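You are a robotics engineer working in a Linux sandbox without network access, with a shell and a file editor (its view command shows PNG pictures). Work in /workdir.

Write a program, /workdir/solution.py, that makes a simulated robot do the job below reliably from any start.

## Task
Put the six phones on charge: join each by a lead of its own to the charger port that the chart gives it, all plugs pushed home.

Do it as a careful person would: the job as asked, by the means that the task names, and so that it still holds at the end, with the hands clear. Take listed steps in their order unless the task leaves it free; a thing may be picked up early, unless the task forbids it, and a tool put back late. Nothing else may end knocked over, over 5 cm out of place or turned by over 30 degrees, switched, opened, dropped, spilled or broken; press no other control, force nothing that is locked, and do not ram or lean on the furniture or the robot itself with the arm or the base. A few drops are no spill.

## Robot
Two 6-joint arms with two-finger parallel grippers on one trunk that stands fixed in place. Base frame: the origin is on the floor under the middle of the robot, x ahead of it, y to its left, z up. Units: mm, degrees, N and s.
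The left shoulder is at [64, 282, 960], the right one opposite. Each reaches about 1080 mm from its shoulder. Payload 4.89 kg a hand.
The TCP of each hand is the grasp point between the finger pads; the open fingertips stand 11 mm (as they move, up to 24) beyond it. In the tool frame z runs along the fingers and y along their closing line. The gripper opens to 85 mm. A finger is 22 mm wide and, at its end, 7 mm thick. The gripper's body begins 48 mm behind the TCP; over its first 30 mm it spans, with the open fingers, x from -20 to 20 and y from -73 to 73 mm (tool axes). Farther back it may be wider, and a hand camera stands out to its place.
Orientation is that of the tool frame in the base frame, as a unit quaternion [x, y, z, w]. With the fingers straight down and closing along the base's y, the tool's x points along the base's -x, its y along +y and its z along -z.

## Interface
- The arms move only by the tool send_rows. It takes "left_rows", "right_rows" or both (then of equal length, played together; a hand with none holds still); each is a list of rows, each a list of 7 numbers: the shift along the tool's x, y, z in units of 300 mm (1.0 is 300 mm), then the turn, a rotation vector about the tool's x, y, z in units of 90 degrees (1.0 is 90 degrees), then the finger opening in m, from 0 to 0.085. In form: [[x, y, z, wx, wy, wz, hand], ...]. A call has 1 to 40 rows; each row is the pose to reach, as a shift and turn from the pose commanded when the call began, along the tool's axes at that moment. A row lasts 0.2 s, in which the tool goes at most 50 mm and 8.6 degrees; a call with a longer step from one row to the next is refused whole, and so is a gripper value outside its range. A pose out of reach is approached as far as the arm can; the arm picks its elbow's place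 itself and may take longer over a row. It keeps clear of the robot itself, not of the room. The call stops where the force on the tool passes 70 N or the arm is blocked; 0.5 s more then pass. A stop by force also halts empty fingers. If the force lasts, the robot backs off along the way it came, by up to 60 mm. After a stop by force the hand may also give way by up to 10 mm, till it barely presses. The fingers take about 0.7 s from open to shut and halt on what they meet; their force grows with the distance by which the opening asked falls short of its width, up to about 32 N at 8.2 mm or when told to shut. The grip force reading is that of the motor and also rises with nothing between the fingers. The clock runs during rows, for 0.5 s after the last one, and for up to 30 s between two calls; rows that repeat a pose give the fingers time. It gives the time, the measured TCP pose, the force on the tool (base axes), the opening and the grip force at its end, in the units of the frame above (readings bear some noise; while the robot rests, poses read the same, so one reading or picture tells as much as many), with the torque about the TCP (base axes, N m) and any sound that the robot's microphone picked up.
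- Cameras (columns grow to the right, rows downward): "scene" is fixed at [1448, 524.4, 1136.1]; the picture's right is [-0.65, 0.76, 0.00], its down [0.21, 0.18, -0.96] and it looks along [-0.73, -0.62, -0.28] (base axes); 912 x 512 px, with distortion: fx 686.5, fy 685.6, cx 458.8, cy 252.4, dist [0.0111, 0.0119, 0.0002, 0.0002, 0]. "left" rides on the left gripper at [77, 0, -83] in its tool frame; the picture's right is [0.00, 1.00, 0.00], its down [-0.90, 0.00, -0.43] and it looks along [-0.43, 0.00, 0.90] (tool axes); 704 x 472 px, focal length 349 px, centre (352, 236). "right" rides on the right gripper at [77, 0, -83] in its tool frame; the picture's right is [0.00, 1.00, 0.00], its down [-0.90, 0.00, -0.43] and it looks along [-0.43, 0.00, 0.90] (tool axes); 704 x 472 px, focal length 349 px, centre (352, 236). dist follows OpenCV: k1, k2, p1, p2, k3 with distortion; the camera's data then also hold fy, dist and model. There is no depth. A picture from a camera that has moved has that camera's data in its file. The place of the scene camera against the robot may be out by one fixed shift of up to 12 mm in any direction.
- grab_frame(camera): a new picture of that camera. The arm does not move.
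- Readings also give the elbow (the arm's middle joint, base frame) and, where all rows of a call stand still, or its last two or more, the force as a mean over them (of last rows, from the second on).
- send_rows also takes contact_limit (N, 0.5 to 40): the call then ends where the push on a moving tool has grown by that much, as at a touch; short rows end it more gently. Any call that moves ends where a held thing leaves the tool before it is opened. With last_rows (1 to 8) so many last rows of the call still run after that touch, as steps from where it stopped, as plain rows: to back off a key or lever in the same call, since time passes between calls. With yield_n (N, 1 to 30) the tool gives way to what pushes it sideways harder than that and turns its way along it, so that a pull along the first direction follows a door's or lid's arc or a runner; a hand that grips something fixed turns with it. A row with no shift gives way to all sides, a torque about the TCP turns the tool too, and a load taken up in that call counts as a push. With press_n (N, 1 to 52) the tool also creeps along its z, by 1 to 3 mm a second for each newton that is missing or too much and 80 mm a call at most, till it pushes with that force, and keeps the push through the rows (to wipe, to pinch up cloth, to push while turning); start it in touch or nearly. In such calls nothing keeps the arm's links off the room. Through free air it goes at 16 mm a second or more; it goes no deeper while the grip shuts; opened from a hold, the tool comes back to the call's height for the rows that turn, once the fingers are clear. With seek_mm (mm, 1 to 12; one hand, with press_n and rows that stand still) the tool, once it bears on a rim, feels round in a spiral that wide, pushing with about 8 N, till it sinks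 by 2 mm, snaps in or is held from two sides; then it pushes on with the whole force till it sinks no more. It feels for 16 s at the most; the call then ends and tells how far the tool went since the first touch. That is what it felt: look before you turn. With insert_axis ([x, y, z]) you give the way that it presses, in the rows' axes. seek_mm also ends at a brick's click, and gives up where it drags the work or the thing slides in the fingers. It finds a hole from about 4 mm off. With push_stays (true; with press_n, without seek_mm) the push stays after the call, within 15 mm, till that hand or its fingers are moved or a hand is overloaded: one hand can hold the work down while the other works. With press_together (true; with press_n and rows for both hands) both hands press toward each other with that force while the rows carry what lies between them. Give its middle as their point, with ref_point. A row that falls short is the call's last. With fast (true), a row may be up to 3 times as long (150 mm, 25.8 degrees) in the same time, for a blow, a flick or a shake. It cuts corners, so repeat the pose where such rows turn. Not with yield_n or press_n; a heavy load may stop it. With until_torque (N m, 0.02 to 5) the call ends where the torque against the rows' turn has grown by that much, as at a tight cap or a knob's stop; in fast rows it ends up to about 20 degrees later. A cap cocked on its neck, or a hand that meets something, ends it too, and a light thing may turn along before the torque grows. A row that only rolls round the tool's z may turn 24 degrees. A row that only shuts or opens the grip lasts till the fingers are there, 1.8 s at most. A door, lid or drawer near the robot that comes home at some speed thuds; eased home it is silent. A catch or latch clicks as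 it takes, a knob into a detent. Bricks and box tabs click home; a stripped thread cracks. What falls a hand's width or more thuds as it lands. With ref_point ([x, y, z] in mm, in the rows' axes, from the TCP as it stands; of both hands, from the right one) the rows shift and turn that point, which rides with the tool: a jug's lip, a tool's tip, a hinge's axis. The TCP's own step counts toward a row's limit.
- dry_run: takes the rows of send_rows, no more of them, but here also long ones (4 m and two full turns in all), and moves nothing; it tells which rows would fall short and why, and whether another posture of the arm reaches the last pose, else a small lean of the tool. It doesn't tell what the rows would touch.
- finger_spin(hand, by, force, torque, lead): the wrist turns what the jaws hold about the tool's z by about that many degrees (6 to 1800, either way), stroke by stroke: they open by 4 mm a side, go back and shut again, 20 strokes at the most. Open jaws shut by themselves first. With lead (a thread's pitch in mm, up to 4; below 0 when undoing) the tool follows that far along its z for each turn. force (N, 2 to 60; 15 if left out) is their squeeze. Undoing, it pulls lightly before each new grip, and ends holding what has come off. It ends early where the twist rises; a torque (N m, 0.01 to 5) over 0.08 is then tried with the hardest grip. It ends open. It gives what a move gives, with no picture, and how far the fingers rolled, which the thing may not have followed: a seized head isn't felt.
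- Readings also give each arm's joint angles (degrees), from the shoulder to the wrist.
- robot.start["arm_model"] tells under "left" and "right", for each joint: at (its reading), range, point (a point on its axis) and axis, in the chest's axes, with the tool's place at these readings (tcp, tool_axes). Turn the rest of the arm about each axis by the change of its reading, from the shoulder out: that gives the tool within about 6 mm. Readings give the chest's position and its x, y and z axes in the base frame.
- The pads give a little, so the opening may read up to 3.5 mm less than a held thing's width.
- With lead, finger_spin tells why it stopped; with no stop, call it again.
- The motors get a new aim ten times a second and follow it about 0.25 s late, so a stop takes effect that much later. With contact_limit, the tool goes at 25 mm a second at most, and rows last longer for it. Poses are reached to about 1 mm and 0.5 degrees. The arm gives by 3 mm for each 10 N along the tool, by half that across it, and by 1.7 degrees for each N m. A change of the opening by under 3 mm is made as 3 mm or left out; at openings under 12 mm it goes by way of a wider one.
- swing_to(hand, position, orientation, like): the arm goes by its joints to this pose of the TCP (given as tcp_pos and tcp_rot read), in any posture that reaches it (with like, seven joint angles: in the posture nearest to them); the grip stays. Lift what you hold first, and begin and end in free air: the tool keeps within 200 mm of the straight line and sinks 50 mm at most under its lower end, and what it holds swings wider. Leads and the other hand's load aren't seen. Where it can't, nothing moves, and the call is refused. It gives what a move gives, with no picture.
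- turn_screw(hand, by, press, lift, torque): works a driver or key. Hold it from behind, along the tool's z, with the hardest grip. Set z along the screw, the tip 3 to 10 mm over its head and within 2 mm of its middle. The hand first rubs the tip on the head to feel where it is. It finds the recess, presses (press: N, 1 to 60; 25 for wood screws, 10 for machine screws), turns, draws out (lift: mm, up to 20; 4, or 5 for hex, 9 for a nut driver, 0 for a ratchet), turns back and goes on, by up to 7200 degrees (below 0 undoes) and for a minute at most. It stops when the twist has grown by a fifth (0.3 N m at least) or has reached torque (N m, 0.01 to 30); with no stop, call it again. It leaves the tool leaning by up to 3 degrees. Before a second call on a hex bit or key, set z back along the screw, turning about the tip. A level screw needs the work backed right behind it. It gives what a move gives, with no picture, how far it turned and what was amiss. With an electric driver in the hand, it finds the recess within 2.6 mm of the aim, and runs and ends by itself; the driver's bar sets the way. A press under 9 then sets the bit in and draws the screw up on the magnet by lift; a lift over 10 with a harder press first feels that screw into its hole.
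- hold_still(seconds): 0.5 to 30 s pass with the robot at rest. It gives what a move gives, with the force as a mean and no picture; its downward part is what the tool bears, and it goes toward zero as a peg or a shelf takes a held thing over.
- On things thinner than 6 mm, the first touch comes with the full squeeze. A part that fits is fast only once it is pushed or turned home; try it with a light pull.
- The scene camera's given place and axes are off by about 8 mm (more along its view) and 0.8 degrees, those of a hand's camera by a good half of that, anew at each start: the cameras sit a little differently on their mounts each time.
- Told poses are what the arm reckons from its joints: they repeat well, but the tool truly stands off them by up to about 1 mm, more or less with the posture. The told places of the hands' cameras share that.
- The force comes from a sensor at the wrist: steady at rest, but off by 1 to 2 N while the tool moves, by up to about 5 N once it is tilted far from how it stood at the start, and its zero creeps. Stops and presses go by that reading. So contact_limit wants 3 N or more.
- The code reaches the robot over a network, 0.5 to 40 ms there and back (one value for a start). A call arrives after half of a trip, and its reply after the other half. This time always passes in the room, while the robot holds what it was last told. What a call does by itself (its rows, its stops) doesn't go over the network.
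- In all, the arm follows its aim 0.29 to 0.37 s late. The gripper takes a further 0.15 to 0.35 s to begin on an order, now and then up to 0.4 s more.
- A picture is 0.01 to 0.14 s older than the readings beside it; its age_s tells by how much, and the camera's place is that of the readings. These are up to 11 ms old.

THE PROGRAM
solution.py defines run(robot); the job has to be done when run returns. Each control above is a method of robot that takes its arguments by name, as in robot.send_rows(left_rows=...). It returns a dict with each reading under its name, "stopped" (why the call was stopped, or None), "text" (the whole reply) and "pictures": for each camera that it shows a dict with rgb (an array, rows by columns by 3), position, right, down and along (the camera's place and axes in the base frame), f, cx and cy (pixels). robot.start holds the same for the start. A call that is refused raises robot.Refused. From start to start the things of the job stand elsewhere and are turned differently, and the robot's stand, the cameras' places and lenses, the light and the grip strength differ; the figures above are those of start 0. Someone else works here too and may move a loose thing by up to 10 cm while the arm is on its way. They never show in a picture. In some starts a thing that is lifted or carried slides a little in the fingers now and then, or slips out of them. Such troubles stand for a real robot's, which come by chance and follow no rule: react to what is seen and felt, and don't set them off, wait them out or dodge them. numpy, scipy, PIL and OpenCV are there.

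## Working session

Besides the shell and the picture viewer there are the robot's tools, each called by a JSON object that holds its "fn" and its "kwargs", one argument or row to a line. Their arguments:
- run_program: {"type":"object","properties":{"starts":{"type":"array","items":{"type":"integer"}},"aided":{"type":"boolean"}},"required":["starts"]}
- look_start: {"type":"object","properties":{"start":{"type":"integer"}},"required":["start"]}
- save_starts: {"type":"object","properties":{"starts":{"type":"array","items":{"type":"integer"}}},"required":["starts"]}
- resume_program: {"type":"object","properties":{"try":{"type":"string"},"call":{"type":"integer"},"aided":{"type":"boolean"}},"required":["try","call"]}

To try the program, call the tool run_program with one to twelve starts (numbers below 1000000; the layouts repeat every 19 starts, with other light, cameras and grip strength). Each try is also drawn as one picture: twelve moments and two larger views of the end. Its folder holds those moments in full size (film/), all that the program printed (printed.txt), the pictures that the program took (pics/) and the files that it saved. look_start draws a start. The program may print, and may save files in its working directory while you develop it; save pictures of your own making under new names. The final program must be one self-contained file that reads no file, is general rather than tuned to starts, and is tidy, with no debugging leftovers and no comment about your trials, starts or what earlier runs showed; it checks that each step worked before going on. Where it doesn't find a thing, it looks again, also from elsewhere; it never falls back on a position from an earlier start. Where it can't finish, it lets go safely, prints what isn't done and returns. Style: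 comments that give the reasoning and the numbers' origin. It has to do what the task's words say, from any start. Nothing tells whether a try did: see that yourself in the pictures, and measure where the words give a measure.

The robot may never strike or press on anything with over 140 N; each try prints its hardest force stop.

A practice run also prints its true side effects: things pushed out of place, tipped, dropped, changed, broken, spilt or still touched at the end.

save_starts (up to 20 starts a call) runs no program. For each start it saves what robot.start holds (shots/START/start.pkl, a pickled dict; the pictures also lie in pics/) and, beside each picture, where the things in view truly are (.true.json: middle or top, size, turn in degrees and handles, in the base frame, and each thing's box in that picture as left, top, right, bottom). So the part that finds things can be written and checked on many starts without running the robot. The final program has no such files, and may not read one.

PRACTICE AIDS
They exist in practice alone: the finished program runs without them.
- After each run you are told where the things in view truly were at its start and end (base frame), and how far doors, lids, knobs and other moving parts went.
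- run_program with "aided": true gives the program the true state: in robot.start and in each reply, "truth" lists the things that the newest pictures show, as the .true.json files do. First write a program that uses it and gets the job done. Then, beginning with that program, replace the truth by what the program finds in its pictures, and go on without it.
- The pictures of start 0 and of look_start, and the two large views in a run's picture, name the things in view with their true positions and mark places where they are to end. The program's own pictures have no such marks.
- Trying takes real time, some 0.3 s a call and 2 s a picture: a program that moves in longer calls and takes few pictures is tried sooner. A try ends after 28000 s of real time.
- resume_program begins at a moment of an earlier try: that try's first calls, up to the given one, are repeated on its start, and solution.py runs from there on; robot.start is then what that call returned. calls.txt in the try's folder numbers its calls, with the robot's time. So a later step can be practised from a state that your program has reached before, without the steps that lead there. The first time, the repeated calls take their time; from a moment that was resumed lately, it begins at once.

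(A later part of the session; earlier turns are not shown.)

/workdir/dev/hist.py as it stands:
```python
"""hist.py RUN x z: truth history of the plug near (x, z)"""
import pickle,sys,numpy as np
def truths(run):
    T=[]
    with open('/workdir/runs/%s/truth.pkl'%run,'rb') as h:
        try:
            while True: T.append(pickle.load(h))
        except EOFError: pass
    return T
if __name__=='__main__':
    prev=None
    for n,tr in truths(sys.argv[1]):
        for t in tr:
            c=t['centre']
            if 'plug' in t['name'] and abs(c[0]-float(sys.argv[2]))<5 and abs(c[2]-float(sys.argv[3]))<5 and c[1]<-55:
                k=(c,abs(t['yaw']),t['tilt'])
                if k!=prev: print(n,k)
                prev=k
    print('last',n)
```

```bash
cd /workdir; python dev/hist.py 037_start202 867 766 | cut -c1-200 | head -40; python dev/s.py 037_start202 | cut -c1-240
```

```text
36 ([867.0, -58.0, 766.0], 180.0, 90)
42 ([867.0, -71.0, 766.0], 180.0, 90)
274 ([867.0, -70.0, 764.0], 180.0, 98)
284 ([867.0, -70.0, 765.0], 180.0, 96)
325 ([867.0, -70.0, 765.0], 180.0, 95)
345 ([867.0, -70.0, 765.0], 180.0, 94)
last 490

S21[23] ww(829,25,99 q0.81)>port2[25][27] q0.79 take0,0,0 ins[36] [ 0.4 -0.5 0.3] 90.0 90 t8.8 OK [ 0.3 0.2 -0.1]
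S40[42] sw(791,12,55 q0.80)>phone3[44][46] q0.79 e6/8 take0,0,0 ins[57] [-0.4 -1.2 -0.8] 89.0 92 t5.9 OK [ 0.2 0.8 -0.4]
S61[63] sb(889,-12,105 q0.74)>phone6[65][67] q0.76 take0,0,2 ins[76] [0.1 0.9 0.3] 90.0 90 t7.3 OK [ 0.3 -1. -0.2]
S80[82] wb(925,-6,146 q0.77)>port3[84][86] q0.77 take-5,0,10[94] before level [-0.6 -0.9 0.8] 90.0 90 level 10 0 0 2.8 ins side-13[99] [-0.1 -0.2 -0.3] 90.0 90 t8.2 OK [ 0.4 0.8 -0.1]
S103[105] shift ww(1008,36,121>(935,-8,105 shift sw(975,16,120>(909,-23,105[107][109] q0.80 sl0,0,27
S115[117] shift ww(1008,36,121>(935,-8,105[119][121] q0.76 sl0,0,39
S127[129] sw(907,-24,100 q0.79)>phone5[131][133] q0.80 take0,0,4[141] before level [ 0.2 -0.3 0.2] 90.0 90 level 115 0 0 1.1 ins[146] [ 0.1 -0.2 0.3] 90.0 90 t5.9 OK [ 0.1 0.5 -0.1]
S150[152] ww(971,-33,133 q0.78)>port1[154][156] q0.80 shift ww(971,-33,133>(929,-43,105 sl0,-15,18
S161[163] ww(944,-57,118 q0.69)>port1[165][167] q0.71 take-20,10,6 TROUBLE the wide plug is caught under something, or has slipped put down ww(909,-38,105 q0.71)
S179[181] ww(920,-46,109 q0.80)>port1[183][185] q0.79 e-24/0 take0,10,4[193] before level [ 0.3 -4.2 0.4] 90.0 90 level 90 10 10 1.1 ins[198] [ 0.4 -4.3 1.8] 90.0 98 t-4.4 t-4.5 t-4.3 t-4.2 t-4.3 t-4.1 t-4.6 t-4.3 t-3.9 t-4.3[227] failed [-
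S282[284] ww(909,-43,105 q0.79)>port1[286][288] q0.79 e-12/16 take0,-5,4[298] before level [ 0.1 -0.6 2.5] 90.0 75 level 90 -5 10 -0.8 ins[303] [ 0.4 -0.6 0.8] 90.0 83 t3.1 t-1.2 t2.7 r3.4 r8.2 OK(-3, 0) [ 0.3 2.4 -0.9]
S315[317] HEARD: pop'] ins[325] [ 0.2 0.7 -0.9] 89.0 91 t7.4 OK [-0.2 -1.1 0.9]
S329[331] wb(775,-36,97 q0.77)>port4[333][335] q0.70 e0/-4 take0,0,0 ins side-43[345] [0.4 0.8 0.1] 89.0 90 t9.3 OK [ 0.3 -0.4 0.2]
S349[351] sb(735,-42,107 q0.74)>phone4[353][355] q0.75 take0,0,0 ins[364] [ 0.5 0.1 -0.5] 90.0 94 t6.5 OK [-0.1 0.1 -0.2]
S368[370] ww(699,8,107 q0.80)>port6[372][374] q0.79 take0,0,0 ins[383] [-0.4 -0. 0.2] 90.0 90 t9.1 OK [-0. -0.2 -0.3]
S387[389] sw(665,-8,77 q0.79)>phone2[391][393] q0.80 e0/-24 take0,0,0 TROUBLE a cable holds the fingers off the small plug
S399[401] sw(664,-8,77 q0.79)>phone2[403][405] q0.80 e0/-24 take0,0,0 ins[415] [-0.2 0.2 -0.2] 90.0 90 t6.8 OK [ 0.2 -0.2 -0.1]
S419[421] HEARD: pop'] ins side31[431] [ 0.1 0. -0.4] 90.0 90 t9.5 OK [-0. -0.5 -0.2]
S435[437] wb(621,-5,94 q0.69)>port5[439][441] q0.70 e6/-8 take0,0,0 ins[451] t8.9 OK [ 0.4 0.1 -0.2]
S455[457] sb(585,-13,63 q0.71)>phone1[459][461] q0.74 take0,0,0 ins[470] t7.6 OK [-0.1 -0.7 -0.1][476][478][480][482][484][486][488][490]
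```

{"fn": "run_program", "kwargs": {
  "starts": [380,388,399,407,383,390,391,395,398,381,386,384],
  "aided": true
}}

```text
start 380: the program ran to its end; ended at 890 s after 487 calls; force stops 0; side effects: none; picture: runs/048_start380/film.png
truly, at the start (base frame, mm): white charging lead middle [959.0, 71.0, 743.0]; wide white plug middle [1016.0, -26.0, 744.0], turned -160.0 degrees; small white plug middle [985.0, -38.0, 743.0], turned -156.0 degrees; black charging lead middle [918.0, 75.0, 743.0]; wide black plug middle [933.0, -40.0, 744.0], turned -174.0 degrees; small black plug middle [888.0, -30.0, 743.0], turned 176.0 degrees; white charging lead middle [819.0, 74.0, 743.0]; wide white plug middle [851.0, -33.0, 744.0], turned -174.0 degrees; small white plug middle [817.0, -38.0, 743.0], turned -178.0 degrees; black charging lead middle [786.0, 133.0, 743.0]; wide black plug middle [790.0, 19.0, 745.0], turned 170.0 degrees; small black plug middle [754.0, 27.0, 743.0], turned 171.0 degrees; white charging lead middle [724.0, 67.0, 742.0]; wide white plug middle [737.0, -45.0, 744.0], turned 177.0 degrees; small white plug middle [699.0, -43.0, 743.0], turned 177.0 degrees; black charging lead middle [669.0, 177.0, 741.0]
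truly, at the end (base frame, mm): white charging lead middle [921.0, -9.0, 767.0]; wide white plug middle [915.0, -70.0, 766.0], turned 180.0 degrees; small white plug middle [913.0, -118.0, 809.0], turned 179.0 degrees; black charging lead middle [912.0, -15.0, 769.0]; wide black plug middle [819.0, -70.0, 766.0], turned 180.0 degrees; small black plug middle [990.0, -118.0, 809.0], turned 180.0 degrees; white charging lead middle [799.0, -6.0, 762.0]; wide white plug middle [867.0, -70.0, 766.0], turned -180.0 degrees; small white plug middle [757.0, -118.0, 809.0], turned 180.0 degrees; black charging lead middle [839.0, -6.0, 767.0]; wide black plug middle [771.0, -71.0, 766.0], turned 180.0 degrees; small black plug middle [834.0, -118.0, 809.0], turned 180.0 degrees; white charging lead middle [620.0, -26.0, 764.0]; wide white plug middle [675.0, -71.0, 766.0], turned -180.0 degrees; small white plug middle [678.0, -118.0, 809.0], turned 180.0 degrees; black charging lead middle [646.0, -13.0, 768.0]
Not done: [] troubles 1 []

start 388: the program ran to its end; ended at 822 s after 445 calls; force stops 0; side effects: none; picture: runs/048_start388/film.png
truly, at the start (base frame, mm): white charging lead middle [1009.0, 63.0, 742.0]; wide white plug middle [1014.0, -49.0, 744.0], turned 173.0 degrees; small white plug middle [976.0, -44.0, 743.0], turned 173.0 degrees; black charging lead middle [867.0, 116.0, 743.0]; wide black plug middle [934.0, 25.0, 744.0], turned -155.0 degrees; small black plug middle [900.0, 8.0, 744.0], turned -152.0 degrees; white charging lead middle [880.0, 108.0, 744.0]; wide white plug middle [836.0, 6.0, 744.0], turned 154.0 degrees; small white plug middle [804.0, 25.0, 743.0], turned 146.0 degrees; black charging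 lead middle [775.0, 91.0, 742.0]; wide black plug middle [785.0, -25.0, 744.0], turned -176.0 degrees; small black plug middle [765.0, -13.0, 743.0], turned -172.0 degrees; white charging lead middle [716.0, 96.0, 743.0]; wide white plug middle [709.0, -16.0, 744.0], turned 170.0 degrees; small white plug middle [673.0, -9.0, 743.0], turned 164.0 degrees; black charging lead middle [668.0, 109.0, 742.0]
truly, at the end (base frame, mm): white charging lead middle [903.0, 6.0, 768.0]; wide white plug middle [915.0, -71.0, 766.0], turned 180.0 degrees; small white plug middle [912.0, -118.0, 809.0], turned 180.0 degrees; black charging lead middle [904.0, -23.0, 775.0]; wide black plug middle [819.0, -71.0, 766.0], turned 180.0 degrees; small black plug middle [990.0, -118.0, 809.0], turned -180.0 degrees; white charging lead middle [804.0, -3.0, 764.0]; wide white plug middle [867.0, -70.0, 766.0], turned 180.0 degrees; small white plug middle [756.0, -118.0, 809.0], turned 180.0 degrees; black charging lead middle [828.0, -4.0, 768.0]; wide black plug middle [771.0, -71.0, 766.0], turned 180.0 degrees; small black plug middle [834.0, -118.0, 809.0], turned -180.0 degrees; white charging lead middle [649.0, 0.0, 768.0]; wide white plug middle [675.0, -71.0, 766.0], turned 180.0 degrees; small white plug middle [677.0, -118.0, 809.0], turned 180.0 degrees; black charging lead middle [640.0, 5.0, 767.0]
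Not done: [] troubles 1 []

start 399: the program ran to its end; ended at 1144 s after 612 calls; force stops 0; side effects: none; picture: runs/048_start399/film.png
truly, at the start (base frame, mm): white charging lead middle [959.0, 71.0, 743.0]; wide white plug middle [1016.0, -26.0, 744.0], turned -160.0 degrees; small white plug middle [985.0, -38.0, 743.0], turned -156.0 degrees; black charging lead middle [918.0, 75.0, 743.0]; wide black plug middle [933.0, -40.0, 744.0], turned -174.0 degrees; small black plug middle [888.0, -30.0, 743.0], turned 176.0 degrees; white charging lead middle [819.0, 74.0, 743.0]; wide white plug middle [851.0, -33.0, 744.0], turned -174.0 degrees; small white plug middle [817.0, -38.0, 743.0], turned -178.0 degrees; black charging lead middle [786.0, 133.0, 743.0]; wide black plug middle [790.0, 19.0, 745.0], turned 170.0 degrees; small black plug middle [754.0, 27.0, 743.0], turned 171.0 degrees; white charging lead middle [724.0, 67.0, 742.0]; wide white plug middle [737.0, -45.0, 744.0], turned 177.0 degrees; small white plug middle [699.0, -43.0, 743.0], turned 177.0 degrees; black charging lead middle [669.0, 177.0, 741.0]
truly, at the end (base frame, mm): white charging lead middle [913.0, 4.0, 767.0]; wide white plug middle [915.0, -70.0, 766.0], turned 180.0 degrees; small white plug middle [912.0, -118.0, 809.0], turned 180.0 degrees; black charging lead middle [906.0, -19.0, 777.0]; wide black plug middle [819.0, -70.0, 766.0], turned 180.0 degrees; small black plug middle [990.0, -118.0, 809.0], turned -180.0 degrees; white charging lead middle [795.0, -11.0, 761.0]; wide white plug middle [867.0, -70.0, 766.0], turned -180.0 degrees; small white plug middle [757.0, -118.0, 809.0], turned 178.0 degrees; black charging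 lead middle [831.0, 1.0, 776.0]; wide black plug middle [771.0, -71.0, 766.0], turned 180.0 degrees; small black plug middle [834.0, -118.0, 809.0], turned -180.0 degrees; white charging lead middle [622.0, -24.0, 764.0]; wide white plug middle [675.0, -71.0, 766.0], turned 180.0 degrees; small white plug middle [678.0, -118.0, 809.0], turned 180.0 degrees; black charging lead middle [647.0, -12.0, 768.0]
Not done: [] troubles 9 []

start 407: the program ran to its end; ended at 1576 s after 828 calls; force stops 0; side effects: none; picture: runs/048_start407/film.png
truly, at the start (base frame, mm): white charging lead middle [1009.0, 63.0, 742.0]; wide white plug middle [1014.0, -49.0, 744.0], turned 173.0 degrees; small white plug middle [976.0, -44.0, 743.0], turned 173.0 degrees; black charging lead middle [867.0, 116.0, 743.0]; wide black plug middle [934.0, 25.0, 744.0], turned -155.0 degrees; small black plug middle [900.0, 8.0, 744.0], turned -152.0 degrees; white charging lead middle [880.0, 108.0, 744.0]; wide white plug middle [836.0, 6.0, 744.0], turned 154.0 degrees; small white plug middle [804.0, 25.0, 743.0], turned 146.0 degrees; black charging lead middle [775.0, 91.0, 742.0]; wide black plug middle [785.0, -25.0, 744.0], turned -176.0 degrees; small black plug middle [765.0, -13.0, 743.0], turned -172.0 degrees; white charging lead middle [716.0, 96.0, 743.0]; wide white plug middle [709.0, -16.0, 744.0], turned 170.0 degrees; small white plug middle [673.0, -9.0, 743.0], turned 164.0 degrees; black charging lead middle [668.0, 109.0, 742.0]
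truly, at the end (base frame, mm): white charging lead middle [887.0, 0.0, 763.0]; wide white plug middle [915.0, -71.0, 766.0], turned 180.0 degrees; small white plug middle [912.0, -118.0, 809.0], turned 179.0 degrees; black charging lead middle [901.0, -26.0, 771.0]; wide black plug middle [819.0, -71.0, 766.0], turned 180.0 degrees; small black plug middle [990.0, -118.0, 809.0], turned -180.0 degrees; white charging lead middle [797.0, -7.0, 763.0]; wide white plug middle [867.0, -70.0, 766.0], turned -180.0 degrees; small white plug middle [757.0, -118.0, 809.0], turned 179.0 degrees; black charging lead middle [803.0, -3.0, 761.0]; wide black plug middle [771.0, -71.0, 766.0], turned 180.0 degrees; small black plug middle [833.0, -118.0, 809.0], turned -180.0 degrees; white charging lead middle [652.0, -4.0, 762.0]; wide white plug middle [675.0, -70.0, 766.0], turned 180.0 degrees; small white plug middle [678.0, -118.0, 809.0], turned 180.0 degrees; black charging lead middle [650.0, -2.0, 768.0]
Not done: [] troubles 13 []

start 383: the program ran to its end; ended at 793 s after 419 calls; force stops 0; side effects: none; picture: runs/048_start383/film.png
truly, at the start (base frame, mm): white charging lead middle [967.0, 76.0, 743.0]; wide white plug middle [1035.0, -13.0, 744.0], turned -155.0 degrees; small white plug middle [1001.0, -32.0, 743.0], turned -153.0 degrees; black charging lead middle [953.0, 125.0, 743.0]; wide black plug middle [927.0, 4.0, 744.0], turned 158.0 degrees; small black plug middle [891.0, 45.0, 743.0], turned 167.0 degrees; white charging lead middle [830.0, 113.0, 742.0]; wide white plug middle [845.0, 1.0, 744.0], turned 178.0 degrees; small white plug middle [807.0, 3.0, 743.0], turned 178.0 degrees; black charging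 lead middle [737.0, 84.0, 742.0]; wide black plug middle [773.0, -23.0, 744.0], turned -171.0 degrees; small black plug middle [736.0, -28.0, 743.0], turned -171.0 degrees; white charging lead middle [669.0, 100.0, 742.0]; wide white plug middle [700.0, -8.0, 744.0], turned -174.0 degrees; small white plug middle [662.0, -12.0, 743.0], turned -174.0 degrees; black charging lead middle [570.0, 140.0, 741.0]
truly, at the end (base frame, mm): white charging lead middle [936.0, -2.0, 766.0]; wide white plug middle [915.0, -71.0, 766.0], turned -180.0 degrees; small white plug middle [912.0, -118.0, 809.0], turned 0.0 degrees; black charging lead middle [916.0, -27.0, 778.0]; wide black plug middle [819.0, -70.0, 766.0], turned 180.0 degrees; small black plug middle [990.0, -118.0, 809.0], turned -180.0 degrees; white charging lead middle [801.0, -5.0, 764.0]; wide white plug middle [867.0, -71.0, 766.0], turned 180.0 degrees; small white plug middle [756.0, -118.0, 809.0], turned 180.0 degrees; black charging lead middle [836.0, -5.0, 768.0]; wide black plug middle [771.0, -71.0, 766.0], turned 180.0 degrees; small black plug middle [833.0, -118.0, 809.0], turned -180.0 degrees; white charging lead middle [627.0, -12.0, 769.0]; wide white plug middle [675.0, -71.0, 766.0], turned -180.0 degrees; small white plug middle [677.0, -118.0, 809.0], turned -180.0 degrees; black charging lead middle [641.0, 5.0, 766.0]
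Not done: [] troubles 4 []

start 390: the program ran to its end; ended at 784 s after 437 calls; force stops 0; side effects: none; picture: runs/048_start390/film.png
truly, at the start (base frame, mm): white charging lead middle [993.0, 88.0, 742.0]; wide white plug middle [1015.0, -23.0, 744.0], turned -178.0 degrees; small white plug middle [977.0, -24.0, 743.0], turned -178.0 degrees; black charging lead middle [880.0, 69.0, 742.0]; wide black plug middle [927.0, -34.0, 744.0], turned -165.0 degrees; small black plug middle [890.0, -43.0, 743.0], turned -165.0 degrees; white charging lead middle [818.0, 110.0, 742.0]; wide white plug middle [845.0, 0.0, 744.0], turned -176.0 degrees; small white plug middle [807.0, -2.0, 743.0], turned -176.0 degrees; black charging lead middle [741.0, 76.0, 743.0]; wide black plug middle [775.0, -32.0, 744.0], turned -172.0 degrees; small black plug middle [737.0, -36.0, 743.0], turned -174.0 degrees; white charging lead middle [701.0, 139.0, 742.0]; wide white plug middle [706.0, 30.0, 744.0], turned 170.0 degrees; small white plug middle [673.0, 27.0, 743.0], turned 172.0 degrees; black charging lead middle [596.0, 26.0, 742.0]
truly, at the end (base frame, mm): white charging lead middle [877.0, -2.0, 770.0]; wide white plug middle [915.0, -71.0, 766.0], turned 180.0 degrees; small white plug middle [912.0, -118.0, 809.0], turned 178.0 degrees; black charging lead middle [897.0, -24.0, 778.0]; wide black plug middle [819.0, -71.0, 766.0], turned 180.0 degrees; small black plug middle [990.0, -118.0, 809.0], turned -180.0 degrees; white charging lead middle [799.0, -6.0, 764.0]; wide white plug middle [867.0, -70.0, 766.0], turned -180.0 degrees; small white plug middle [757.0, -118.0, 809.0], turned 179.0 degrees; black charging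 lead middle [781.0, -1.0, 767.0]; wide black plug middle [771.0, -71.0, 766.0], turned 180.0 degrees; small black plug middle [833.0, -118.0, 809.0], turned -180.0 degrees; white charging lead middle [690.0, -1.0, 768.0]; wide white plug middle [675.0, -71.0, 766.0], turned 180.0 degrees; small white plug middle [677.0, -118.0, 809.0], turned -180.0 degrees; black charging lead middle [642.0, 6.0, 769.0]
Not done: [] troubles 0 []

start 391: the program ran to its end; ended at 675 s after 367 calls; force stops 0; side effects: none; picture: runs/048_start391/film.png
truly, at the start (base frame, mm): white charging lead middle [1010.0, 108.0, 742.0]; wide white plug middle [1016.0, -5.0, 744.0], turned 173.0 degrees; small white plug middle [978.0, 0.0, 743.0], turned 173.0 degrees; black charging lead middle [893.0, 110.0, 743.0]; wide black plug middle [937.0, 5.0, 744.0], turned -167.0 degrees; small black plug middle [900.0, -2.0, 744.0], turned -168.0 degrees; white charging lead middle [865.0, 72.0, 743.0]; wide white plug middle [848.0, -40.0, 744.0], turned 164.0 degrees; small white plug middle [812.0, -27.0, 743.0], turned 163.0 degrees; black charging lead middle [728.0, 114.0, 743.0]; wide black plug middle [768.0, 6.0, 744.0], turned -169.0 degrees; small black plug middle [729.0, 4.0, 743.0], turned -168.0 degrees; white charging lead middle [680.0, 99.0, 743.0]; wide white plug middle [697.0, -12.0, 744.0], turned 179.0 degrees; small white plug middle [658.0, -12.0, 743.0], turned 178.0 degrees; black charging lead middle [581.0, 72.0, 742.0]
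truly, at the end (base frame, mm): white charging lead middle [893.0, 2.0, 764.0]; wide white plug middle [915.0, -71.0, 766.0], turned 180.0 degrees; small white plug middle [912.0, -118.0, 809.0], turned 180.0 degrees; black charging lead middle [898.0, -24.0, 772.0]; wide black plug middle [819.0, -71.0, 766.0], turned 180.0 degrees; small black plug middle [989.0, -118.0, 809.0], turned -180.0 degrees; white charging lead middle [800.0, -4.0, 763.0]; wide white plug middle [867.0, -70.0, 766.0], turned 180.0 degrees; small white plug middle [757.0, -118.0, 809.0], turned 179.0 degrees; black charging lead middle [759.0, -15.0, 767.0]; wide black plug middle [771.0, -71.0, 766.0], turned 180.0 degrees; small black plug middle [833.0, -118.0, 809.0], turned -180.0 degrees; white charging lead middle [660.0, 0.0, 765.0]; wide white plug middle [675.0, -71.0, 766.0], turned 180.0 degrees; small white plug middle [677.0, -118.0, 809.0], turned 180.0 degrees; black charging lead middle [642.0, 6.0, 768.0]
Not done: [] troubles 0 []

start 395: the program ran to its end; ended at 2052 s after 1044 calls; force stops 0; side effects: none; picture: runs/048_start395/film.png
truly, at the start (base frame, mm): white charging lead middle [964.0, 153.0, 742.0]; wide white plug middle [1011.0, 50.0, 744.0], turned -166.0 degrees; small white plug middle [974.0, 41.0, 743.0], turned -166.0 degrees; black charging lead middle [856.0, 134.0, 743.0]; wide black plug middle [908.0, 33.0, 744.0], turned -163.0 degrees; small black plug middle [872.0, 23.0, 743.0], turned -166.0 degrees; white charging lead middle [853.0, 73.0, 744.0]; wide white plug middle [874.0, -37.0, 744.0], turned 177.0 degrees; small white plug middle [836.0, -34.0, 743.0], turned 177.0 degrees; black charging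 lead middle [805.0, 103.0, 743.0]; wide black plug middle [792.0, -9.0, 744.0], turned 164.0 degrees; small black plug middle [755.0, 1.0, 743.0], turned 164.0 degrees; white charging lead middle [668.0, 97.0, 742.0]; wide white plug middle [696.0, -12.0, 744.0], turned -175.0 degrees; small white plug middle [659.0, -15.0, 743.0], turned -175.0 degrees; black charging lead middle [605.0, 66.0, 742.0]
truly, at the end (base frame, mm): white charging lead middle [883.0, -19.0, 762.0]; wide white plug middle [915.0, -71.0, 766.0], turned 180.0 degrees; small white plug middle [912.0, -118.0, 809.0], turned -178.0 degrees; black charging lead middle [913.0, -19.0, 770.0]; wide black plug middle [819.0, -71.0, 766.0], turned 180.0 degrees; small black plug middle [990.0, -118.0, 809.0], turned 180.0 degrees; white charging lead middle [783.0, -4.0, 775.0]; wide white plug middle [867.0, -71.0, 766.0], turned 180.0 degrees; small white plug middle [755.0, -118.0, 809.0], turned -180.0 degrees; black charging lead middle [779.0, -13.0, 769.0]; wide black plug middle [771.0, -70.0, 766.0], turned 0.0 degrees; small black plug middle [833.0, -118.0, 809.0], turned -180.0 degrees; white charging lead middle [645.0, -4.0, 766.0]; wide white plug middle [675.0, -71.0, 766.0], turned 180.0 degrees; small white plug middle [679.0, -118.0, 809.0], turned 180.0 degrees; black charging lead middle [637.0, 4.0, 767.0]
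Not done: [] troubles 15 []

start 398: the program ran to its end; ended at 938 s after 488 calls; force stops 0; side effects: none; picture: runs/048_start398/film.png
truly, at the start (base frame, mm): white charging lead middle [1017.0, 58.0, 742.0]; wide white plug middle [1036.0, -53.0, 744.0], turned 180.0 degrees; small white plug middle [997.0, -53.0, 743.0], turned 180.0 degrees; black charging lead middle [848.0, 143.0, 744.0]; wide black plug middle [911.0, 51.0, 744.0], turned -163.0 degrees; small black plug middle [878.0, 34.0, 743.0], turned -160.0 degrees; white charging lead middle [821.0, 131.0, 743.0]; wide white plug middle [832.0, 19.0, 744.0], turned 176.0 degrees; small white plug middle [794.0, 21.0, 743.0], turned 176.0 degrees; black charging lead middle [741.0, 81.0, 742.0]; wide black plug middle [768.0, -28.0, 744.0], turned -175.0 degrees; small black plug middle [731.0, -31.0, 743.0], turned -175.0 degrees; white charging lead middle [687.0, 98.0, 743.0]; wide white plug middle [696.0, -16.0, 744.0], turned 175.0 degrees; small white plug middle [658.0, -10.0, 743.0], turned 173.0 degrees; black charging lead middle [653.0, 163.0, 742.0]
truly, at the end (base frame, mm): white charging lead middle [870.0, -7.0, 766.0]; wide white plug middle [915.0, -71.0, 766.0], turned 180.0 degrees; small white plug middle [912.0, -118.0, 809.0], turned 180.0 degrees; black charging lead middle [896.0, -31.0, 803.0]; wide black plug middle [819.0, -71.0, 766.0], turned 180.0 degrees; small black plug middle [989.0, -118.0, 809.0], turned -180.0 degrees; white charging lead middle [839.0, -30.0, 805.0]; wide white plug middle [867.0, -70.0, 766.0], turned 180.0 degrees; small white plug middle [757.0, -118.0, 809.0], turned 179.0 degrees; black charging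 lead middle [829.0, 3.0, 792.0]; wide black plug middle [771.0, -71.0, 766.0], turned 180.0 degrees; small black plug middle [834.0, -118.0, 809.0], turned 180.0 degrees; white charging lead middle [650.0, 0.0, 766.0]; wide white plug middle [675.0, -71.0, 766.0], turned 180.0 degrees; small white plug middle [678.0, -118.0, 809.0], turned 180.0 degrees; black charging lead middle [639.0, 5.0, 767.0]
Not done: [] troubles 1 []

start 381: the program ran to its end; ended at 647 s after 358 calls; force stops 0; side effects: none; picture: runs/048_start381/film.png
truly, at the start (base frame, mm): white charging lead middle [968.0, 90.0, 743.0]; wide white plug middle [1025.0, -8.0, 744.0], turned -162.0 degrees; small white plug middle [982.0, -22.0, 743.0], turned -164.0 degrees; black charging lead middle [977.0, 25.0, 743.0]; wide black plug middle [981.0, -89.0, 744.0], turned 170.0 degrees; small black plug middle [944.0, -81.0, 743.0], turned 179.0 degrees; white charging lead middle [866.0, 73.0, 743.0]; wide white plug middle [854.0, -34.0, 744.0], turned 161.0 degrees; small white plug middle [809.0, -30.0, 743.0], turned 152.0 degrees; black charging lead middle [838.0, 22.0, 742.0]; wide black plug middle [798.0, -77.0, 744.0], turned 147.0 degrees; small black plug middle [761.0, -66.0, 743.0], turned 151.0 degrees; white charging lead middle [689.0, 49.0, 742.0]; wide white plug middle [719.0, -60.0, 744.0], turned -174.0 degrees; small white plug middle [681.0, -63.0, 743.0], turned -174.0 degrees; black charging lead middle [613.0, 19.0, 742.0]
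truly, at the end (base frame, mm): white charging lead middle [905.0, -50.0, 778.0]; wide white plug middle [915.0, -120.0, 766.0], turned 180.0 degrees; small white plug middle [912.0, -168.0, 809.0], turned 180.0 degrees; black charging lead middle [905.0, -63.0, 779.0]; wide black plug middle [819.0, -120.0, 766.0], turned 180.0 degrees; small black plug middle [990.0, -168.0, 809.0], turned -180.0 degrees; white charging lead middle [796.0, -57.0, 762.0]; wide white plug middle [867.0, -120.0, 766.0], turned -180.0 degrees; small white plug middle [757.0, -168.0, 809.0], turned 178.0 degrees; black charging lead middle [832.0, -54.0, 765.0]; wide black plug middle [771.0, -121.0, 766.0], turned -180.0 degrees; small black plug middle [833.0, -168.0, 809.0], turned -180.0 degrees; white charging lead middle [645.0, -53.0, 766.0]; wide white plug middle [675.0, -121.0, 766.0], turned 180.0 degrees; small white plug middle [678.0, -168.0, 809.0], turned 180.0 degrees; black charging lead middle [637.0, -45.0, 767.0]
Not done: [] troubles 1 []

start 386: the program ran to its end; ended at 638 s after 354 calls; force stops 0; side effects: none; picture: runs/048_start386/film.png
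truly, at the start (base frame, mm): white charging lead middle [935.0, 124.0, 741.0]; wide white plug middle [956.0, 13.0, 744.0], turned -179.0 degrees; small white plug middle [918.0, 13.0, 743.0], turned -179.0 degrees; black charging lead middle [939.0, 30.0, 743.0]; wide black plug middle [946.0, -81.0, 744.0], turned 176.0 degrees; small black plug middle [908.0, -78.0, 743.0], turned 176.0 degrees; white charging lead middle [827.0, 74.0, 742.0]; wide white plug middle [836.0, -39.0, 744.0], turned 175.0 degrees; small white plug middle [798.0, -35.0, 743.0], turned 175.0 degrees; black charging lead middle [752.0, 21.0, 742.0]; wide black plug middle [782.0, -88.0, 744.0], turned -175.0 degrees; small black plug middle [744.0, -91.0, 743.0], turned -175.0 degrees; white charging lead middle [667.0, 73.0, 742.0]; wide white plug middle [713.0, -33.0, 744.0], turned -164.0 degrees; small white plug middle [674.0, -36.0, 743.0], turned -169.0 degrees; black charging lead middle [603.0, 123.0, 742.0]
truly, at the end (base frame, mm): white charging lead middle [869.0, -64.0, 761.0]; wide white plug middle [915.0, -121.0, 766.0], turned 180.0 degrees; small white plug middle [912.0, -168.0, 809.0], turned 180.0 degrees; black charging lead middle [917.0, -69.0, 768.0]; wide black plug middle [819.0, -121.0, 766.0], turned 180.0 degrees; small black plug middle [990.0, -168.0, 809.0], turned -180.0 degrees; white charging lead middle [795.0, -59.0, 763.0]; wide white plug middle [867.0, -121.0, 766.0], turned -180.0 degrees; small white plug middle [757.0, -168.0, 809.0], turned 180.0 degrees; black charging lead middle [832.0, -53.0, 768.0]; wide black plug middle [771.0, -121.0, 766.0], turned 180.0 degrees; small black plug middle [834.0, -168.0, 809.0], turned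 180.0 degrees; white charging lead middle [624.0, -68.0, 765.0]; wide white plug middle [675.0, -121.0, 766.0], turned -180.0 degrees; small white plug middle [678.0, -168.0, 809.0], turned 180.0 degrees; black charging lead middle [640.0, -44.0, 766.0]
Not done: [] troubles 0 []

start 384: the program ran to its end; ended at 691 s after 372 calls; force stops 0; side effects: none; picture: runs/048_start384/film.png
truly, at the start (base frame, mm): white charging lead middle [1032.0, -73.0, 742.0]; wide white plug middle [1059.0, -183.0, 744.0], turned -176.0 degrees; small white plug middle [1021.0, -185.0, 743.0], turned -176.0 degrees; black charging lead middle [953.0, 16.0, 742.0]; wide black plug middle [909.0, -88.0, 744.0], turned 147.0 degrees; small black plug middle [877.0, -67.0, 743.0], turned 147.0 degrees; white charging lead middle [805.0, -17.0, 742.0]; wide white plug middle [847.0, -119.0, 744.0], turned -171.0 degrees; small white plug middle [814.0, -132.0, 743.0], turned -172.0 degrees; black charging lead middle [763.0, -13.0, 743.0]; wide black plug middle [767.0, -127.0, 744.0], turned 178.0 degrees; small black plug middle [732.0, -118.0, 743.0], turned 169.0 degrees; white charging lead middle [688.0, -25.0, 742.0]; wide white plug middle [690.0, -138.0, 744.0], turned 172.0 degrees; small white plug middle [653.0, -132.0, 743.0], turned 172.0 degrees; black charging lead middle [563.0, 26.0, 742.0]
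truly, at the end (base frame, mm): white charging lead middle [879.0, -102.0, 767.0]; wide white plug middle [915.0, -171.0, 766.0], turned 180.0 degrees; small white plug middle [911.0, -218.0, 809.0], turned -180.0 degrees; black charging lead middle [899.0, -129.0, 771.0]; wide black plug middle [819.0, -170.0, 766.0], turned 179.0 degrees; small black plug middle [990.0, -218.0, 809.0], turned -180.0 degrees; white charging lead middle [804.0, -106.0, 766.0]; wide white plug middle [867.0, -171.0, 766.0], turned 180.0 degrees; small white plug middle [757.0, -218.0, 809.0], turned 178.0 degrees; black charging lead middle [833.0, -102.0, 770.0]; wide black plug middle [771.0, -171.0, 766.0], turned -180.0 degrees; small black plug middle [833.0, -218.0, 809.0], turned -180.0 degrees; white charging lead middle [623.0, -119.0, 770.0]; wide white plug middle [675.0, -171.0, 766.0], turned -180.0 degrees; small white plug middle [679.0, -218.0, 809.0], turned 180.0 degrees; black charging lead middle [640.0, -95.0, 765.0]
Not done: [] troubles 0 []
```

```bash
cd /workdir; for s in 399 407; do echo "== $s"; python dev/s.py 048_start$s | cut -c1-330; done
```

```text
== 399

S21[23] ww(851,-30,97 q0.81)>port2[25][27] q0.81 take0,0,0 ins[36] [0.1 0.3 1. ] 90.0 90 t9.6 OK [ 0.4 -0.6 -0.2]
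S40[42] sw(816,-37,99 q0.78)>phone3[44][46] q0.80 e6/0 take0,0,0 ins[55] [-0.2 0.4 1.1] 90.0 90 t7.0 OK [-0.2 0.1 -0.2]
S59[61][63][65] sb(888,-27,87 q0.74)>phone6[67][69] q0.77 take0,0,0 ins[78] [0.1 1.4 0.6] 90.0 90 t7.8 OK [-0. -1. -0.1]
S82[84][86][88] wb(936,-40,91 q0.71)>port3[90][92] q0.74 take0,15,4[100] before level [-0.5 0.8 -0.8] 90.0 100 level 0 15 5 1.6 ins side-13[105] [-0.3 1.4 1.1] 90.0 90 t10.2 OK [ 0.2 -1.1 -0.1]
S109[111][113][115] shift ww(1008,-23,148>(905,48,105[117][119] q0.80 sl0,-15,30
S125[127][129][131] shift ww(957,13,117>(910,28,105[133][135] q0.79 sl0,0,21
S140[142][144][146] ww(916,25,98 q0.72)>port1[148][150] q0.72 take0,15,6[158] before level [ 0. -1.6 0.3] 90.0 95 level 120 15 10 1.9 ins[163] [-0.1 -1.6 0.7] 90.0 91 t8.0 OK [ 0.3 1. -0.3]
S167[169][171][173] sw(968,-35,142 q0.77)>phone5[175][177] q0.80 shift sw(967,-34,142>(915,-17,105 sl0,-15,18
S183[185][187][189] sw(918,-28,129 q0.61)>phone5[191][193] q0.64 z743.9 t6.6 other 0.54 e-18/4 take0,-5,6[204] before level [-0.6 -7. 1.7] 90.0 85 level 110 -5 0 1.9 ins[209] [ 0.3 -6.6 1.7] 90.0 95[210] failed [ 0.3 -6.6 1.7] 90.0 95[214] before level [-0.7 -6.8 1.6] 90.0 96 level 110 0 0 0.2 ins side-20[219] [-0.4 -6.7 1.4] 90
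S237[239][241] socket [117. -49.8 70. ] 0.68 was [117.2 -48.5 70. ] 0.54[243][245][247] sw(792,-16,68 q0.78)>phone5[249][251] q0.74 z744.6 t10.4 e6/0 take0,0,0[260] before level [-0.5 -3.8 0.4] 86.0 100 level 110 0 0 -2.0 STOP:and): the held thing left the tool; the comma TROUBLE the fingers are 0.0 mm apart with the small plug
S264[266][268][270] ?sw(908,-91,70 q0.74)>phone5[272][274] q0.42 z819.0 t14.4 lying sw(919,-81,68 q0.16) other 0.33 TROUBLE the small plug is not where it was seen
S274[276][278][280] ?sw(908,-91,70 q0.74)>phone5[282][284] q0.42 z818.8 t14.3 lying sw(919,-81,68 q0.16) other 0.34 TROUBLE the small plug is not where it was seen
S284[286][288][290] ?sw(908,-91,70 q0.74)>phone5[292][294] q0.41 z818.3 t14.1 lying sw(919,-81,67 q0.16) other 0.33 TROUBLE the small plug is not where it was seen
S294[296][298][300] ?sw(908,-91,70 q0.74)>phone5 HEARD: pop'] hang [804.6 12.2 742.6] [ 795.2 -43.7 1192.5] True ins[313] [-0.1 -0.2 1. ] 90.0 88 t9.5 OK [ 0.3 -0.5 -0.1]
S317[319][321][323] sw(884,-2,110 q0.79)>phone5[325][327] q0.77 z744.7 t10.8 e-6/0 take0,0,2[335] before level [ 0. -0. 1.] 90.0 90 level 110 0 0 0.5 ins[340] [ 0.1 -0.3 1.2] 90.0 90 t4.9 OK [-0.1 1.5 -0.1]
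S344[346][348][350] HEARD: pop'] ins[358] [-0.5 -0.1 0.6] 89.0 91 t6.8 OK [ 0.3 -0.1 0.2]
S362[364][366][368] wb(760,-8,96 q0.62)>port4[370][372] q0.67 z744.8 t8.1 other 0.60 e24/0 take0,0,0 TROUBLE something lies beside the wide plug
S377[379][381][383] ?wb(760,-8,94 q0.67 z744.8 t8.1)>port4[385][387] q0.57 z744.8 t8.3 lying wb(742,-7,87 q0.51) hemmed shift wb(741,-7,86>(760,-7,86 shift sb(754,29,82>(705,43,82[389][391] q0.43 lying sb(735,25,85 q0.45) other 0.43 TROUBLE the small plug is not where it was seen
S392[394][396][398] ?wb(741,-7,86 q0.57 z744.8 t8.3)>port4 shift ww(735,-43,100>(755,-42,100 shift wb(741,-7,86>(780,-12,86 shift sb(754,29,82>(705,43,82[400][402] q0.47 lying sb(739,82,73 q0.50) other 0.39 TROUBLE the small plug is not where it was seen
S403[405][407][409] ?wb(741,-7,86 q0.57 z744.8 t8.3)>port4 shift ww(734,-43,99>(755,-42,99 shift wb(741,-7,86>(780,-12,86 shift sb(754,29,82>(705,43,82[411][413] q0.46 lying sb(761,65,47 q0.45) other 0.40 TROUBLE the small plug is not where it was seen
S414[416][418][420] ?wb(741,-7,86 q0.57 z744.8 t8.3)>port4 shift ww(734,-43,99>(755,-42,99 shift wb(741,-7,86>(780,-12,86[422][424] q0.57 z744.8 t8.2 lying wb(742,-8,88 q0.50) sl0,0,3 e-6/0
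S429[431] wb(760,-6,90 q0.68)>port4[433][435] q0.70 z744.5 t6.9 e-6/4 hemmed shift wb(760,-6,89>(775,-12,89 sl0,0,0 e-6/0
S440[442] wb(769,-8,96 q0.69)>port4[444][446] q0.68 z744.4 t6.3 other 0.61 e-6/0 take0,0,0[454] before level [-0.5 -3.1 1.3] 90.0 93 level 0 0 0 0.9 ins side-43[459] [-0.3 -3.4 0.3] 90.0 90 t-3.0 t-2.7 t1.4 r6.1 OK(1, 0) [0.5 3. 0.1]
S470[472] sb(737,20,72 q0.63)>phone4 HEARD: pop'] hang [654.6 12.3 742.6] [ 644.9 -42.4 1192.7] True ins side-43[485] [ 0.1 -0.1 0.5] 90.0 90 t8.8 OK [ 0.2 0.2 -0.2]
S489[491] sb(673,-3,57 q0.78)>phone4[493][495] q0.75 z743.6 t5.1 e0/4 take0,0,0[506] before level [-0.4 1.1 0.2] 90.0 94 level 40 0 0 0.9 ins[511] [-0.1 1.4 0.8] 90.0 90 t8.1 OK [ 0.1 -1.7 0.1]
S515[517] sw(699,-41,87 q0.80)>phone2[519][521] q0.80 e-18/0 take0,0,0 ins[530] [-0. 0.1 0.7] 90.0 90 t7.3 OK [ 0.4 -0.6 -0.2]
S534[536] ww(734,-46,108 q0.79)>port6[538][540] q0.80 take0,0,0 ins side31[549] [ 0.1 -0.3 1. ] 90.0 90 t9.1 OK [ 0.3 -0.1 -0.2]
S553[555] wb(678,68,84 q0.79)>port5[557][559] q0.74 take0,0,0 ins[568] t9.9 OK [ 0.2 -0.7 0. ]
S572[574] sb(634,64,21 q0.77)>phone1[576][578] q0.77 e0/8 take-5,0,0 ins[592] t7.5 OK [-0. -0.2 -0.3][598][600][602][604][606][608][610] stands out port 1 -0.02 stands out phone 5 from the robot 0.17 stands out port 2 0.00 stands out phone 3 from the robot 0.43 stands out port 6 -0.13 stands out phone 2 from the robot 0.20 stand
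== 407

S21[23] ww(838,9,64 q0.79)>port2[25][27] q0.79 take0,0,0 ins[36] [-0.4 0.2 1.1] 90.0 90 t8.6 OK [-0.6 0.4 -0.2]
S40[42] sw(791,19,90 q0.72)>phone3[44][46] q0.73 other 0.71 e6/-8 hemmed shift sw(791,19,89>(806,17,89 sl0,0,0 e6/0
S51[53] sw(797,4,86 q0.74)>phone3[55][57] q0.76 other 0.66 take-10,10,0 ins[67] [-0.5 -0.6 0.6] 94.0 91 t1.5 t-1.3 STOP:and): the held thing left the tool; the comma TROUBLE the fingers are 0.0 mm apart with the small plug
S74[76][78][80] sw(756,-60,62 q0.66)>phone3[82][84] q0.75 z744.5 t11.0 take0,-5,6[92] before level [-0.2 0.3 1.2] 90.0 86 level -40 -5 0 0.0 ins[97] [0.1 0.8 0.2] 90.0 90 t6.3 OK [-0.5 0.7 0.1]
S101[103][105][107] sb(894,14,135 q0.58)>phone6[109][111] q0.60 lying sb(894,14,136 q0.63) e-18/32 hemmed shift sb(893,15,135>(901,-3,105 sl0,0,9
S116[118][120][122] sb(897,6,132 q0.58)>phone6[124][126] q0.57 z743.2 t4.1 lying sb(897,6,132 q0.60) e-6/-36 hemmed shift sb(896,6,132>(900,-13,105 sl0,0,6
S131[133][135][137] sb(898,-3,126 q0.58)>phone6[139][141] q0.58 lying sb(899,-4,126 q0.63) e0/-28 take0,0,6[151] before level [-0.1 13.9 1.4] 91.0 86 level 40 0 0 1.5 ins[156] [-0. 13.2 1.2] 90.0 90 t9.0 t9.0 t9.2 t8.8 t9.0 t9.1 t9.1 t8.9 t9.0 t8.9[185] failed [ 0. 13.7 0.4] 90.0 89 TROUBLE the small plug has slid back between t
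S192[194][196][198] sb(903,-18,138 q0.65)>phone6[200][202] q0.68 e0/32 take15,-5,0[213] before level [ -0.7 -11.2 1.5] 89.0 81 level 40 -5 0 -0.2 ins[218] [ -0. -11.3 2.4] 89.0 92[219] failed [ -0. -11.3 3.4] 89.0 92[223] before level [ 0.1 -11.3 3.2] 90.0 94 level 40 0 0 0.3 ins side20[228] [ 0.6 -11.5 5.3] 90.0 104[229] failed
S246[248][250] socket [ 38.7 -48.5 70. ] 0.67 was [ 39. -48.2 70. ] 0.59[252][254][256] ?sb(900,-33,105 q0.68)>phone6[258][260] q0.67 z745.2 t14.5 shift sb(914,-47,142>(905,-33,105 sl0,-15,6 e-18/0
S265[267][269][271] sb(914,-42,136 q0.64)>phone6[273][275] q0.71 z743.6 t6.4 e-6/0 take-10,-5,4[283] before level [-0.2 -0.8 2. ] 90.0 84 level 40 -5 0 1.0 ins[288] [-0.7 -0.4 1.3] 90.0 90 t4.8 OK [-0.7 1.8 -0. ]
S292[294][296][298] ?wb(912,-2,149 q0.70)>port3[300][302] q-0.30 z769.0 t8.7 lying wb(913,2,149 q0.00) other 0.00 TROUBLE the wide plug is not where it was seen
S302[304][306][308] ?wb(912,-2,149 q0.70)>port3[310][312] q-0.30 z793.4 t0.0 lying wb(917,-11,149 q0.00) other 0.00 TROUBLE the wide plug is not where it was seen
S312[314][316][318] ?wb(912,-2,149 q0.70)>port3[320][322] q0.09 z790.6 t11.4 lying wb(913,-12,149 q0.00) other 0.00 TROUBLE the wide plug is not where it was seen
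S322[324][326][328] ?wb(912,-2,149 q0.70)>port3 HEARD: pop'] hang [915.5 11. 742.9] [ 905.4 -43.5 1192.6] True TROUBLE the fingers are 12.8 mm apart with the small plug put down sb(810,-23,90 q1.00)
S340[342][344][346] sb(814,-19,104 q0.68)>phone6[348][350] q0.69 z746.1 t19.5 take0,0,0[358] before level [-0.3 0.9 0.5] 90.0 90 level 40 0 0 0.3 ins[363] [-0.3 0.1 -0.1] 90.0 91 t5.9 OK [-0.7 0.6 0.3]
S367[369][371][373] wb(899,15,157 q0.72)>port3[375][377] q0.77 e0/4 take0,-5,4[388] before level [-0.1 0. 1.9] 91.0 86 level 0 -5 0 1.1 ins side-13[393] [-0.3 0.3 0.8] 90.0 90 t8.1 OK [-0.7 0.8 -0. ]
S397[399][401][403] shift ww(1018,-45,86>(950,-38,86 shift sw(978,-41,84>(925,-33,84[405][407] q0.77 z743.2 t4.0 sl0,0,24
S412[414][416][418] shift ww(1018,-45,86>(955,-38,86[420][422] q0.75 other 0.67 sl0,15,30
S428[430][432][434] sw(924,-33,74 q0.77)>phone5[436][438] q0.79 take0,10,2 ins[447] [0. 0.9 1.1] 90.0 90 t5.9 OK [-1.1 0.6 -0.1]
S451[453][455][457] ww(966,-63,116 q0.71)>port1[459][461] q0.69 shift ww(965,-63,115>(925,-43,105 sl0,-30,18
S466[468][470][472] ww(941,-56,109 q0.69)>port1[474][476] q0.68 take-10,10,6[484] before level [0.1 0.3 1.2] 91.0 89 level 80 10 10 1.0 ins[489] [ 0. -0.1 1.1] 90.0 90 t8.0 OK [-0.7 1. 0.1]
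S493[495][497][499] HEARD: pop'] ins[507] [0.1 1.9 0.8] 90.0 90 t7.0 OK [-1.4 -0.8 -0. ]
S511[513][515][517] ?sb(762,-10,94 q0.56)>phone4[519][521] q0.48 lying sb(762,-11,96 q0.53) other 0.50 e12/-44 hemmed shift sb(762,-11,96>(745,-13,96 sl0,0,0 e6/0
S526[528] sb(744,-13,92 q0.70)>phone4[530][532] q0.74 take0,0,0 ins[541] [-0.4 0.3 1. ] 90.0 90 t-0.7 t-1.0 t2.1 r5.7 OK(1, 0) [-0.7 0.5 -0. ]
S552[554][556][558] ?wb(777,-14,91 q0.78)>port4[560][562] q0.54 z749.6 t0.0 lying wb(784,-19,60 q0.39) other 0.55 take0,0,0 TROUBLE the fingers closed to 8.1 mm on the wide plug
S569[571][573][575] ?wb(781,-17,58 q0.54 z749.6 t0.0)>port4[577][579] q0.53 lying wb(784,-15,58 q0.39) other 0.58 e18/0 take0,0,0 TROUBLE something lies beside the wide plug
S584[586][588][590] ?wb(780,-19,58 q0.53)>port4[592][594] q0.51 z744.8 t8.9 lying wb(772,-18,50 q0.35) other 0.59 TROUBLE the wide plug is not where it was seen
S595[597][599][601] ?wb(780,-19,58 q0.53)>port4[603][605] q0.51 z744.5 t7.6 lying wb(772,-16,49 q0.36) other 0.58 shift wb(773,-15,52>(785,-28,60 sl0,15,0 e6/0 TROUBLE the way to the wide plug is barred
S610[612] ?wb(773,-15,52 q0.51 z744.5 t7.6)>port4 HEARD: pop'] hang [835.7 101.2 742.9] [ 826. 46. 1192.4] True ins[625] [-0.4 1.3 1. ] 90.0 89 t6.9 OK [-0.9 -0.3 0.4]
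S629[631] wb(834,102,174 q0.73)>port4[633][635] q0.76 e-24/0 take0,0,6[643] before level [0.2 0.3 1.5] 90.0 90 level 0 0 0 1.0 ins side-43[648] [-0. 0.2 1.3] 90.0 90 t8.4 OK [-0.6 0.7 -0. ]
S652[654] ww(709,-12,79 q0.78)>port6[656][658] q0.80 take0,0,0 ins[667] [0.3 0.9 1.5] 90.0 90 t8.7 OK [-0.4 0.4 -0.1]
S671[673] sw(672,-8,71 q0.79)>phone2[675][677] q0.79 e6/8 take0,0,0 ins[689] [0.3 0. 0.6] 90.0 90 t5.6 OK [ 0.1 1.4 -0.4]
S693[695] HEARD: pop'] ins side31[705] [ 0.1 0.1 -1.1] 90.0 89 t-0.8 t-1.1 t-0.9 t-1.0 t2.9 r8.1 OK(0, 1) [-0.6 1. 1.9]
S722[724] wb(625,8,64 q0.75)>port5[726][728] q0.74 take0,0,0 STOP:and): the held thing left the tool; the comma TROUBLE the fingers are 0.0 mm apart with the wide plug
S735[737] wb(611,-13,55 q0.69)>port5[739][741] q0.47 z749.2 t-7.6 lying wb(615,-13,59 q0.52) other 0.43 e30/16 take0,0,0 TROUBLE the fingers closed to 0.0 mm on the wide plug
S750[752] wb(581,-7,42 q0.72)>port5[754][756] q0.69 z743.9 t-4.8 e6/12 take0,0,0[767] level -75 0 0 1.3 ins[772] t8.5 OK [-0.6 0.6 -0. ]
S776[778][780][782] sb(566,44,21 q0.59)>phone1[784][786] q0.59 lying sb(564,43,21 q0.63) take0,0,0[796] level -80 0 0 -0.1 ins[801] t-3.0 t-2.9 t-0.3 r3.6 OK(1, 0) [ 1.2 3.6 -0.3][814][816][818][820][822][824][826] stands out port 6 0.12 stands out phone 2 from the robot -0.03 stands out port 1 0.01 stands out phone 5 from the r
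```

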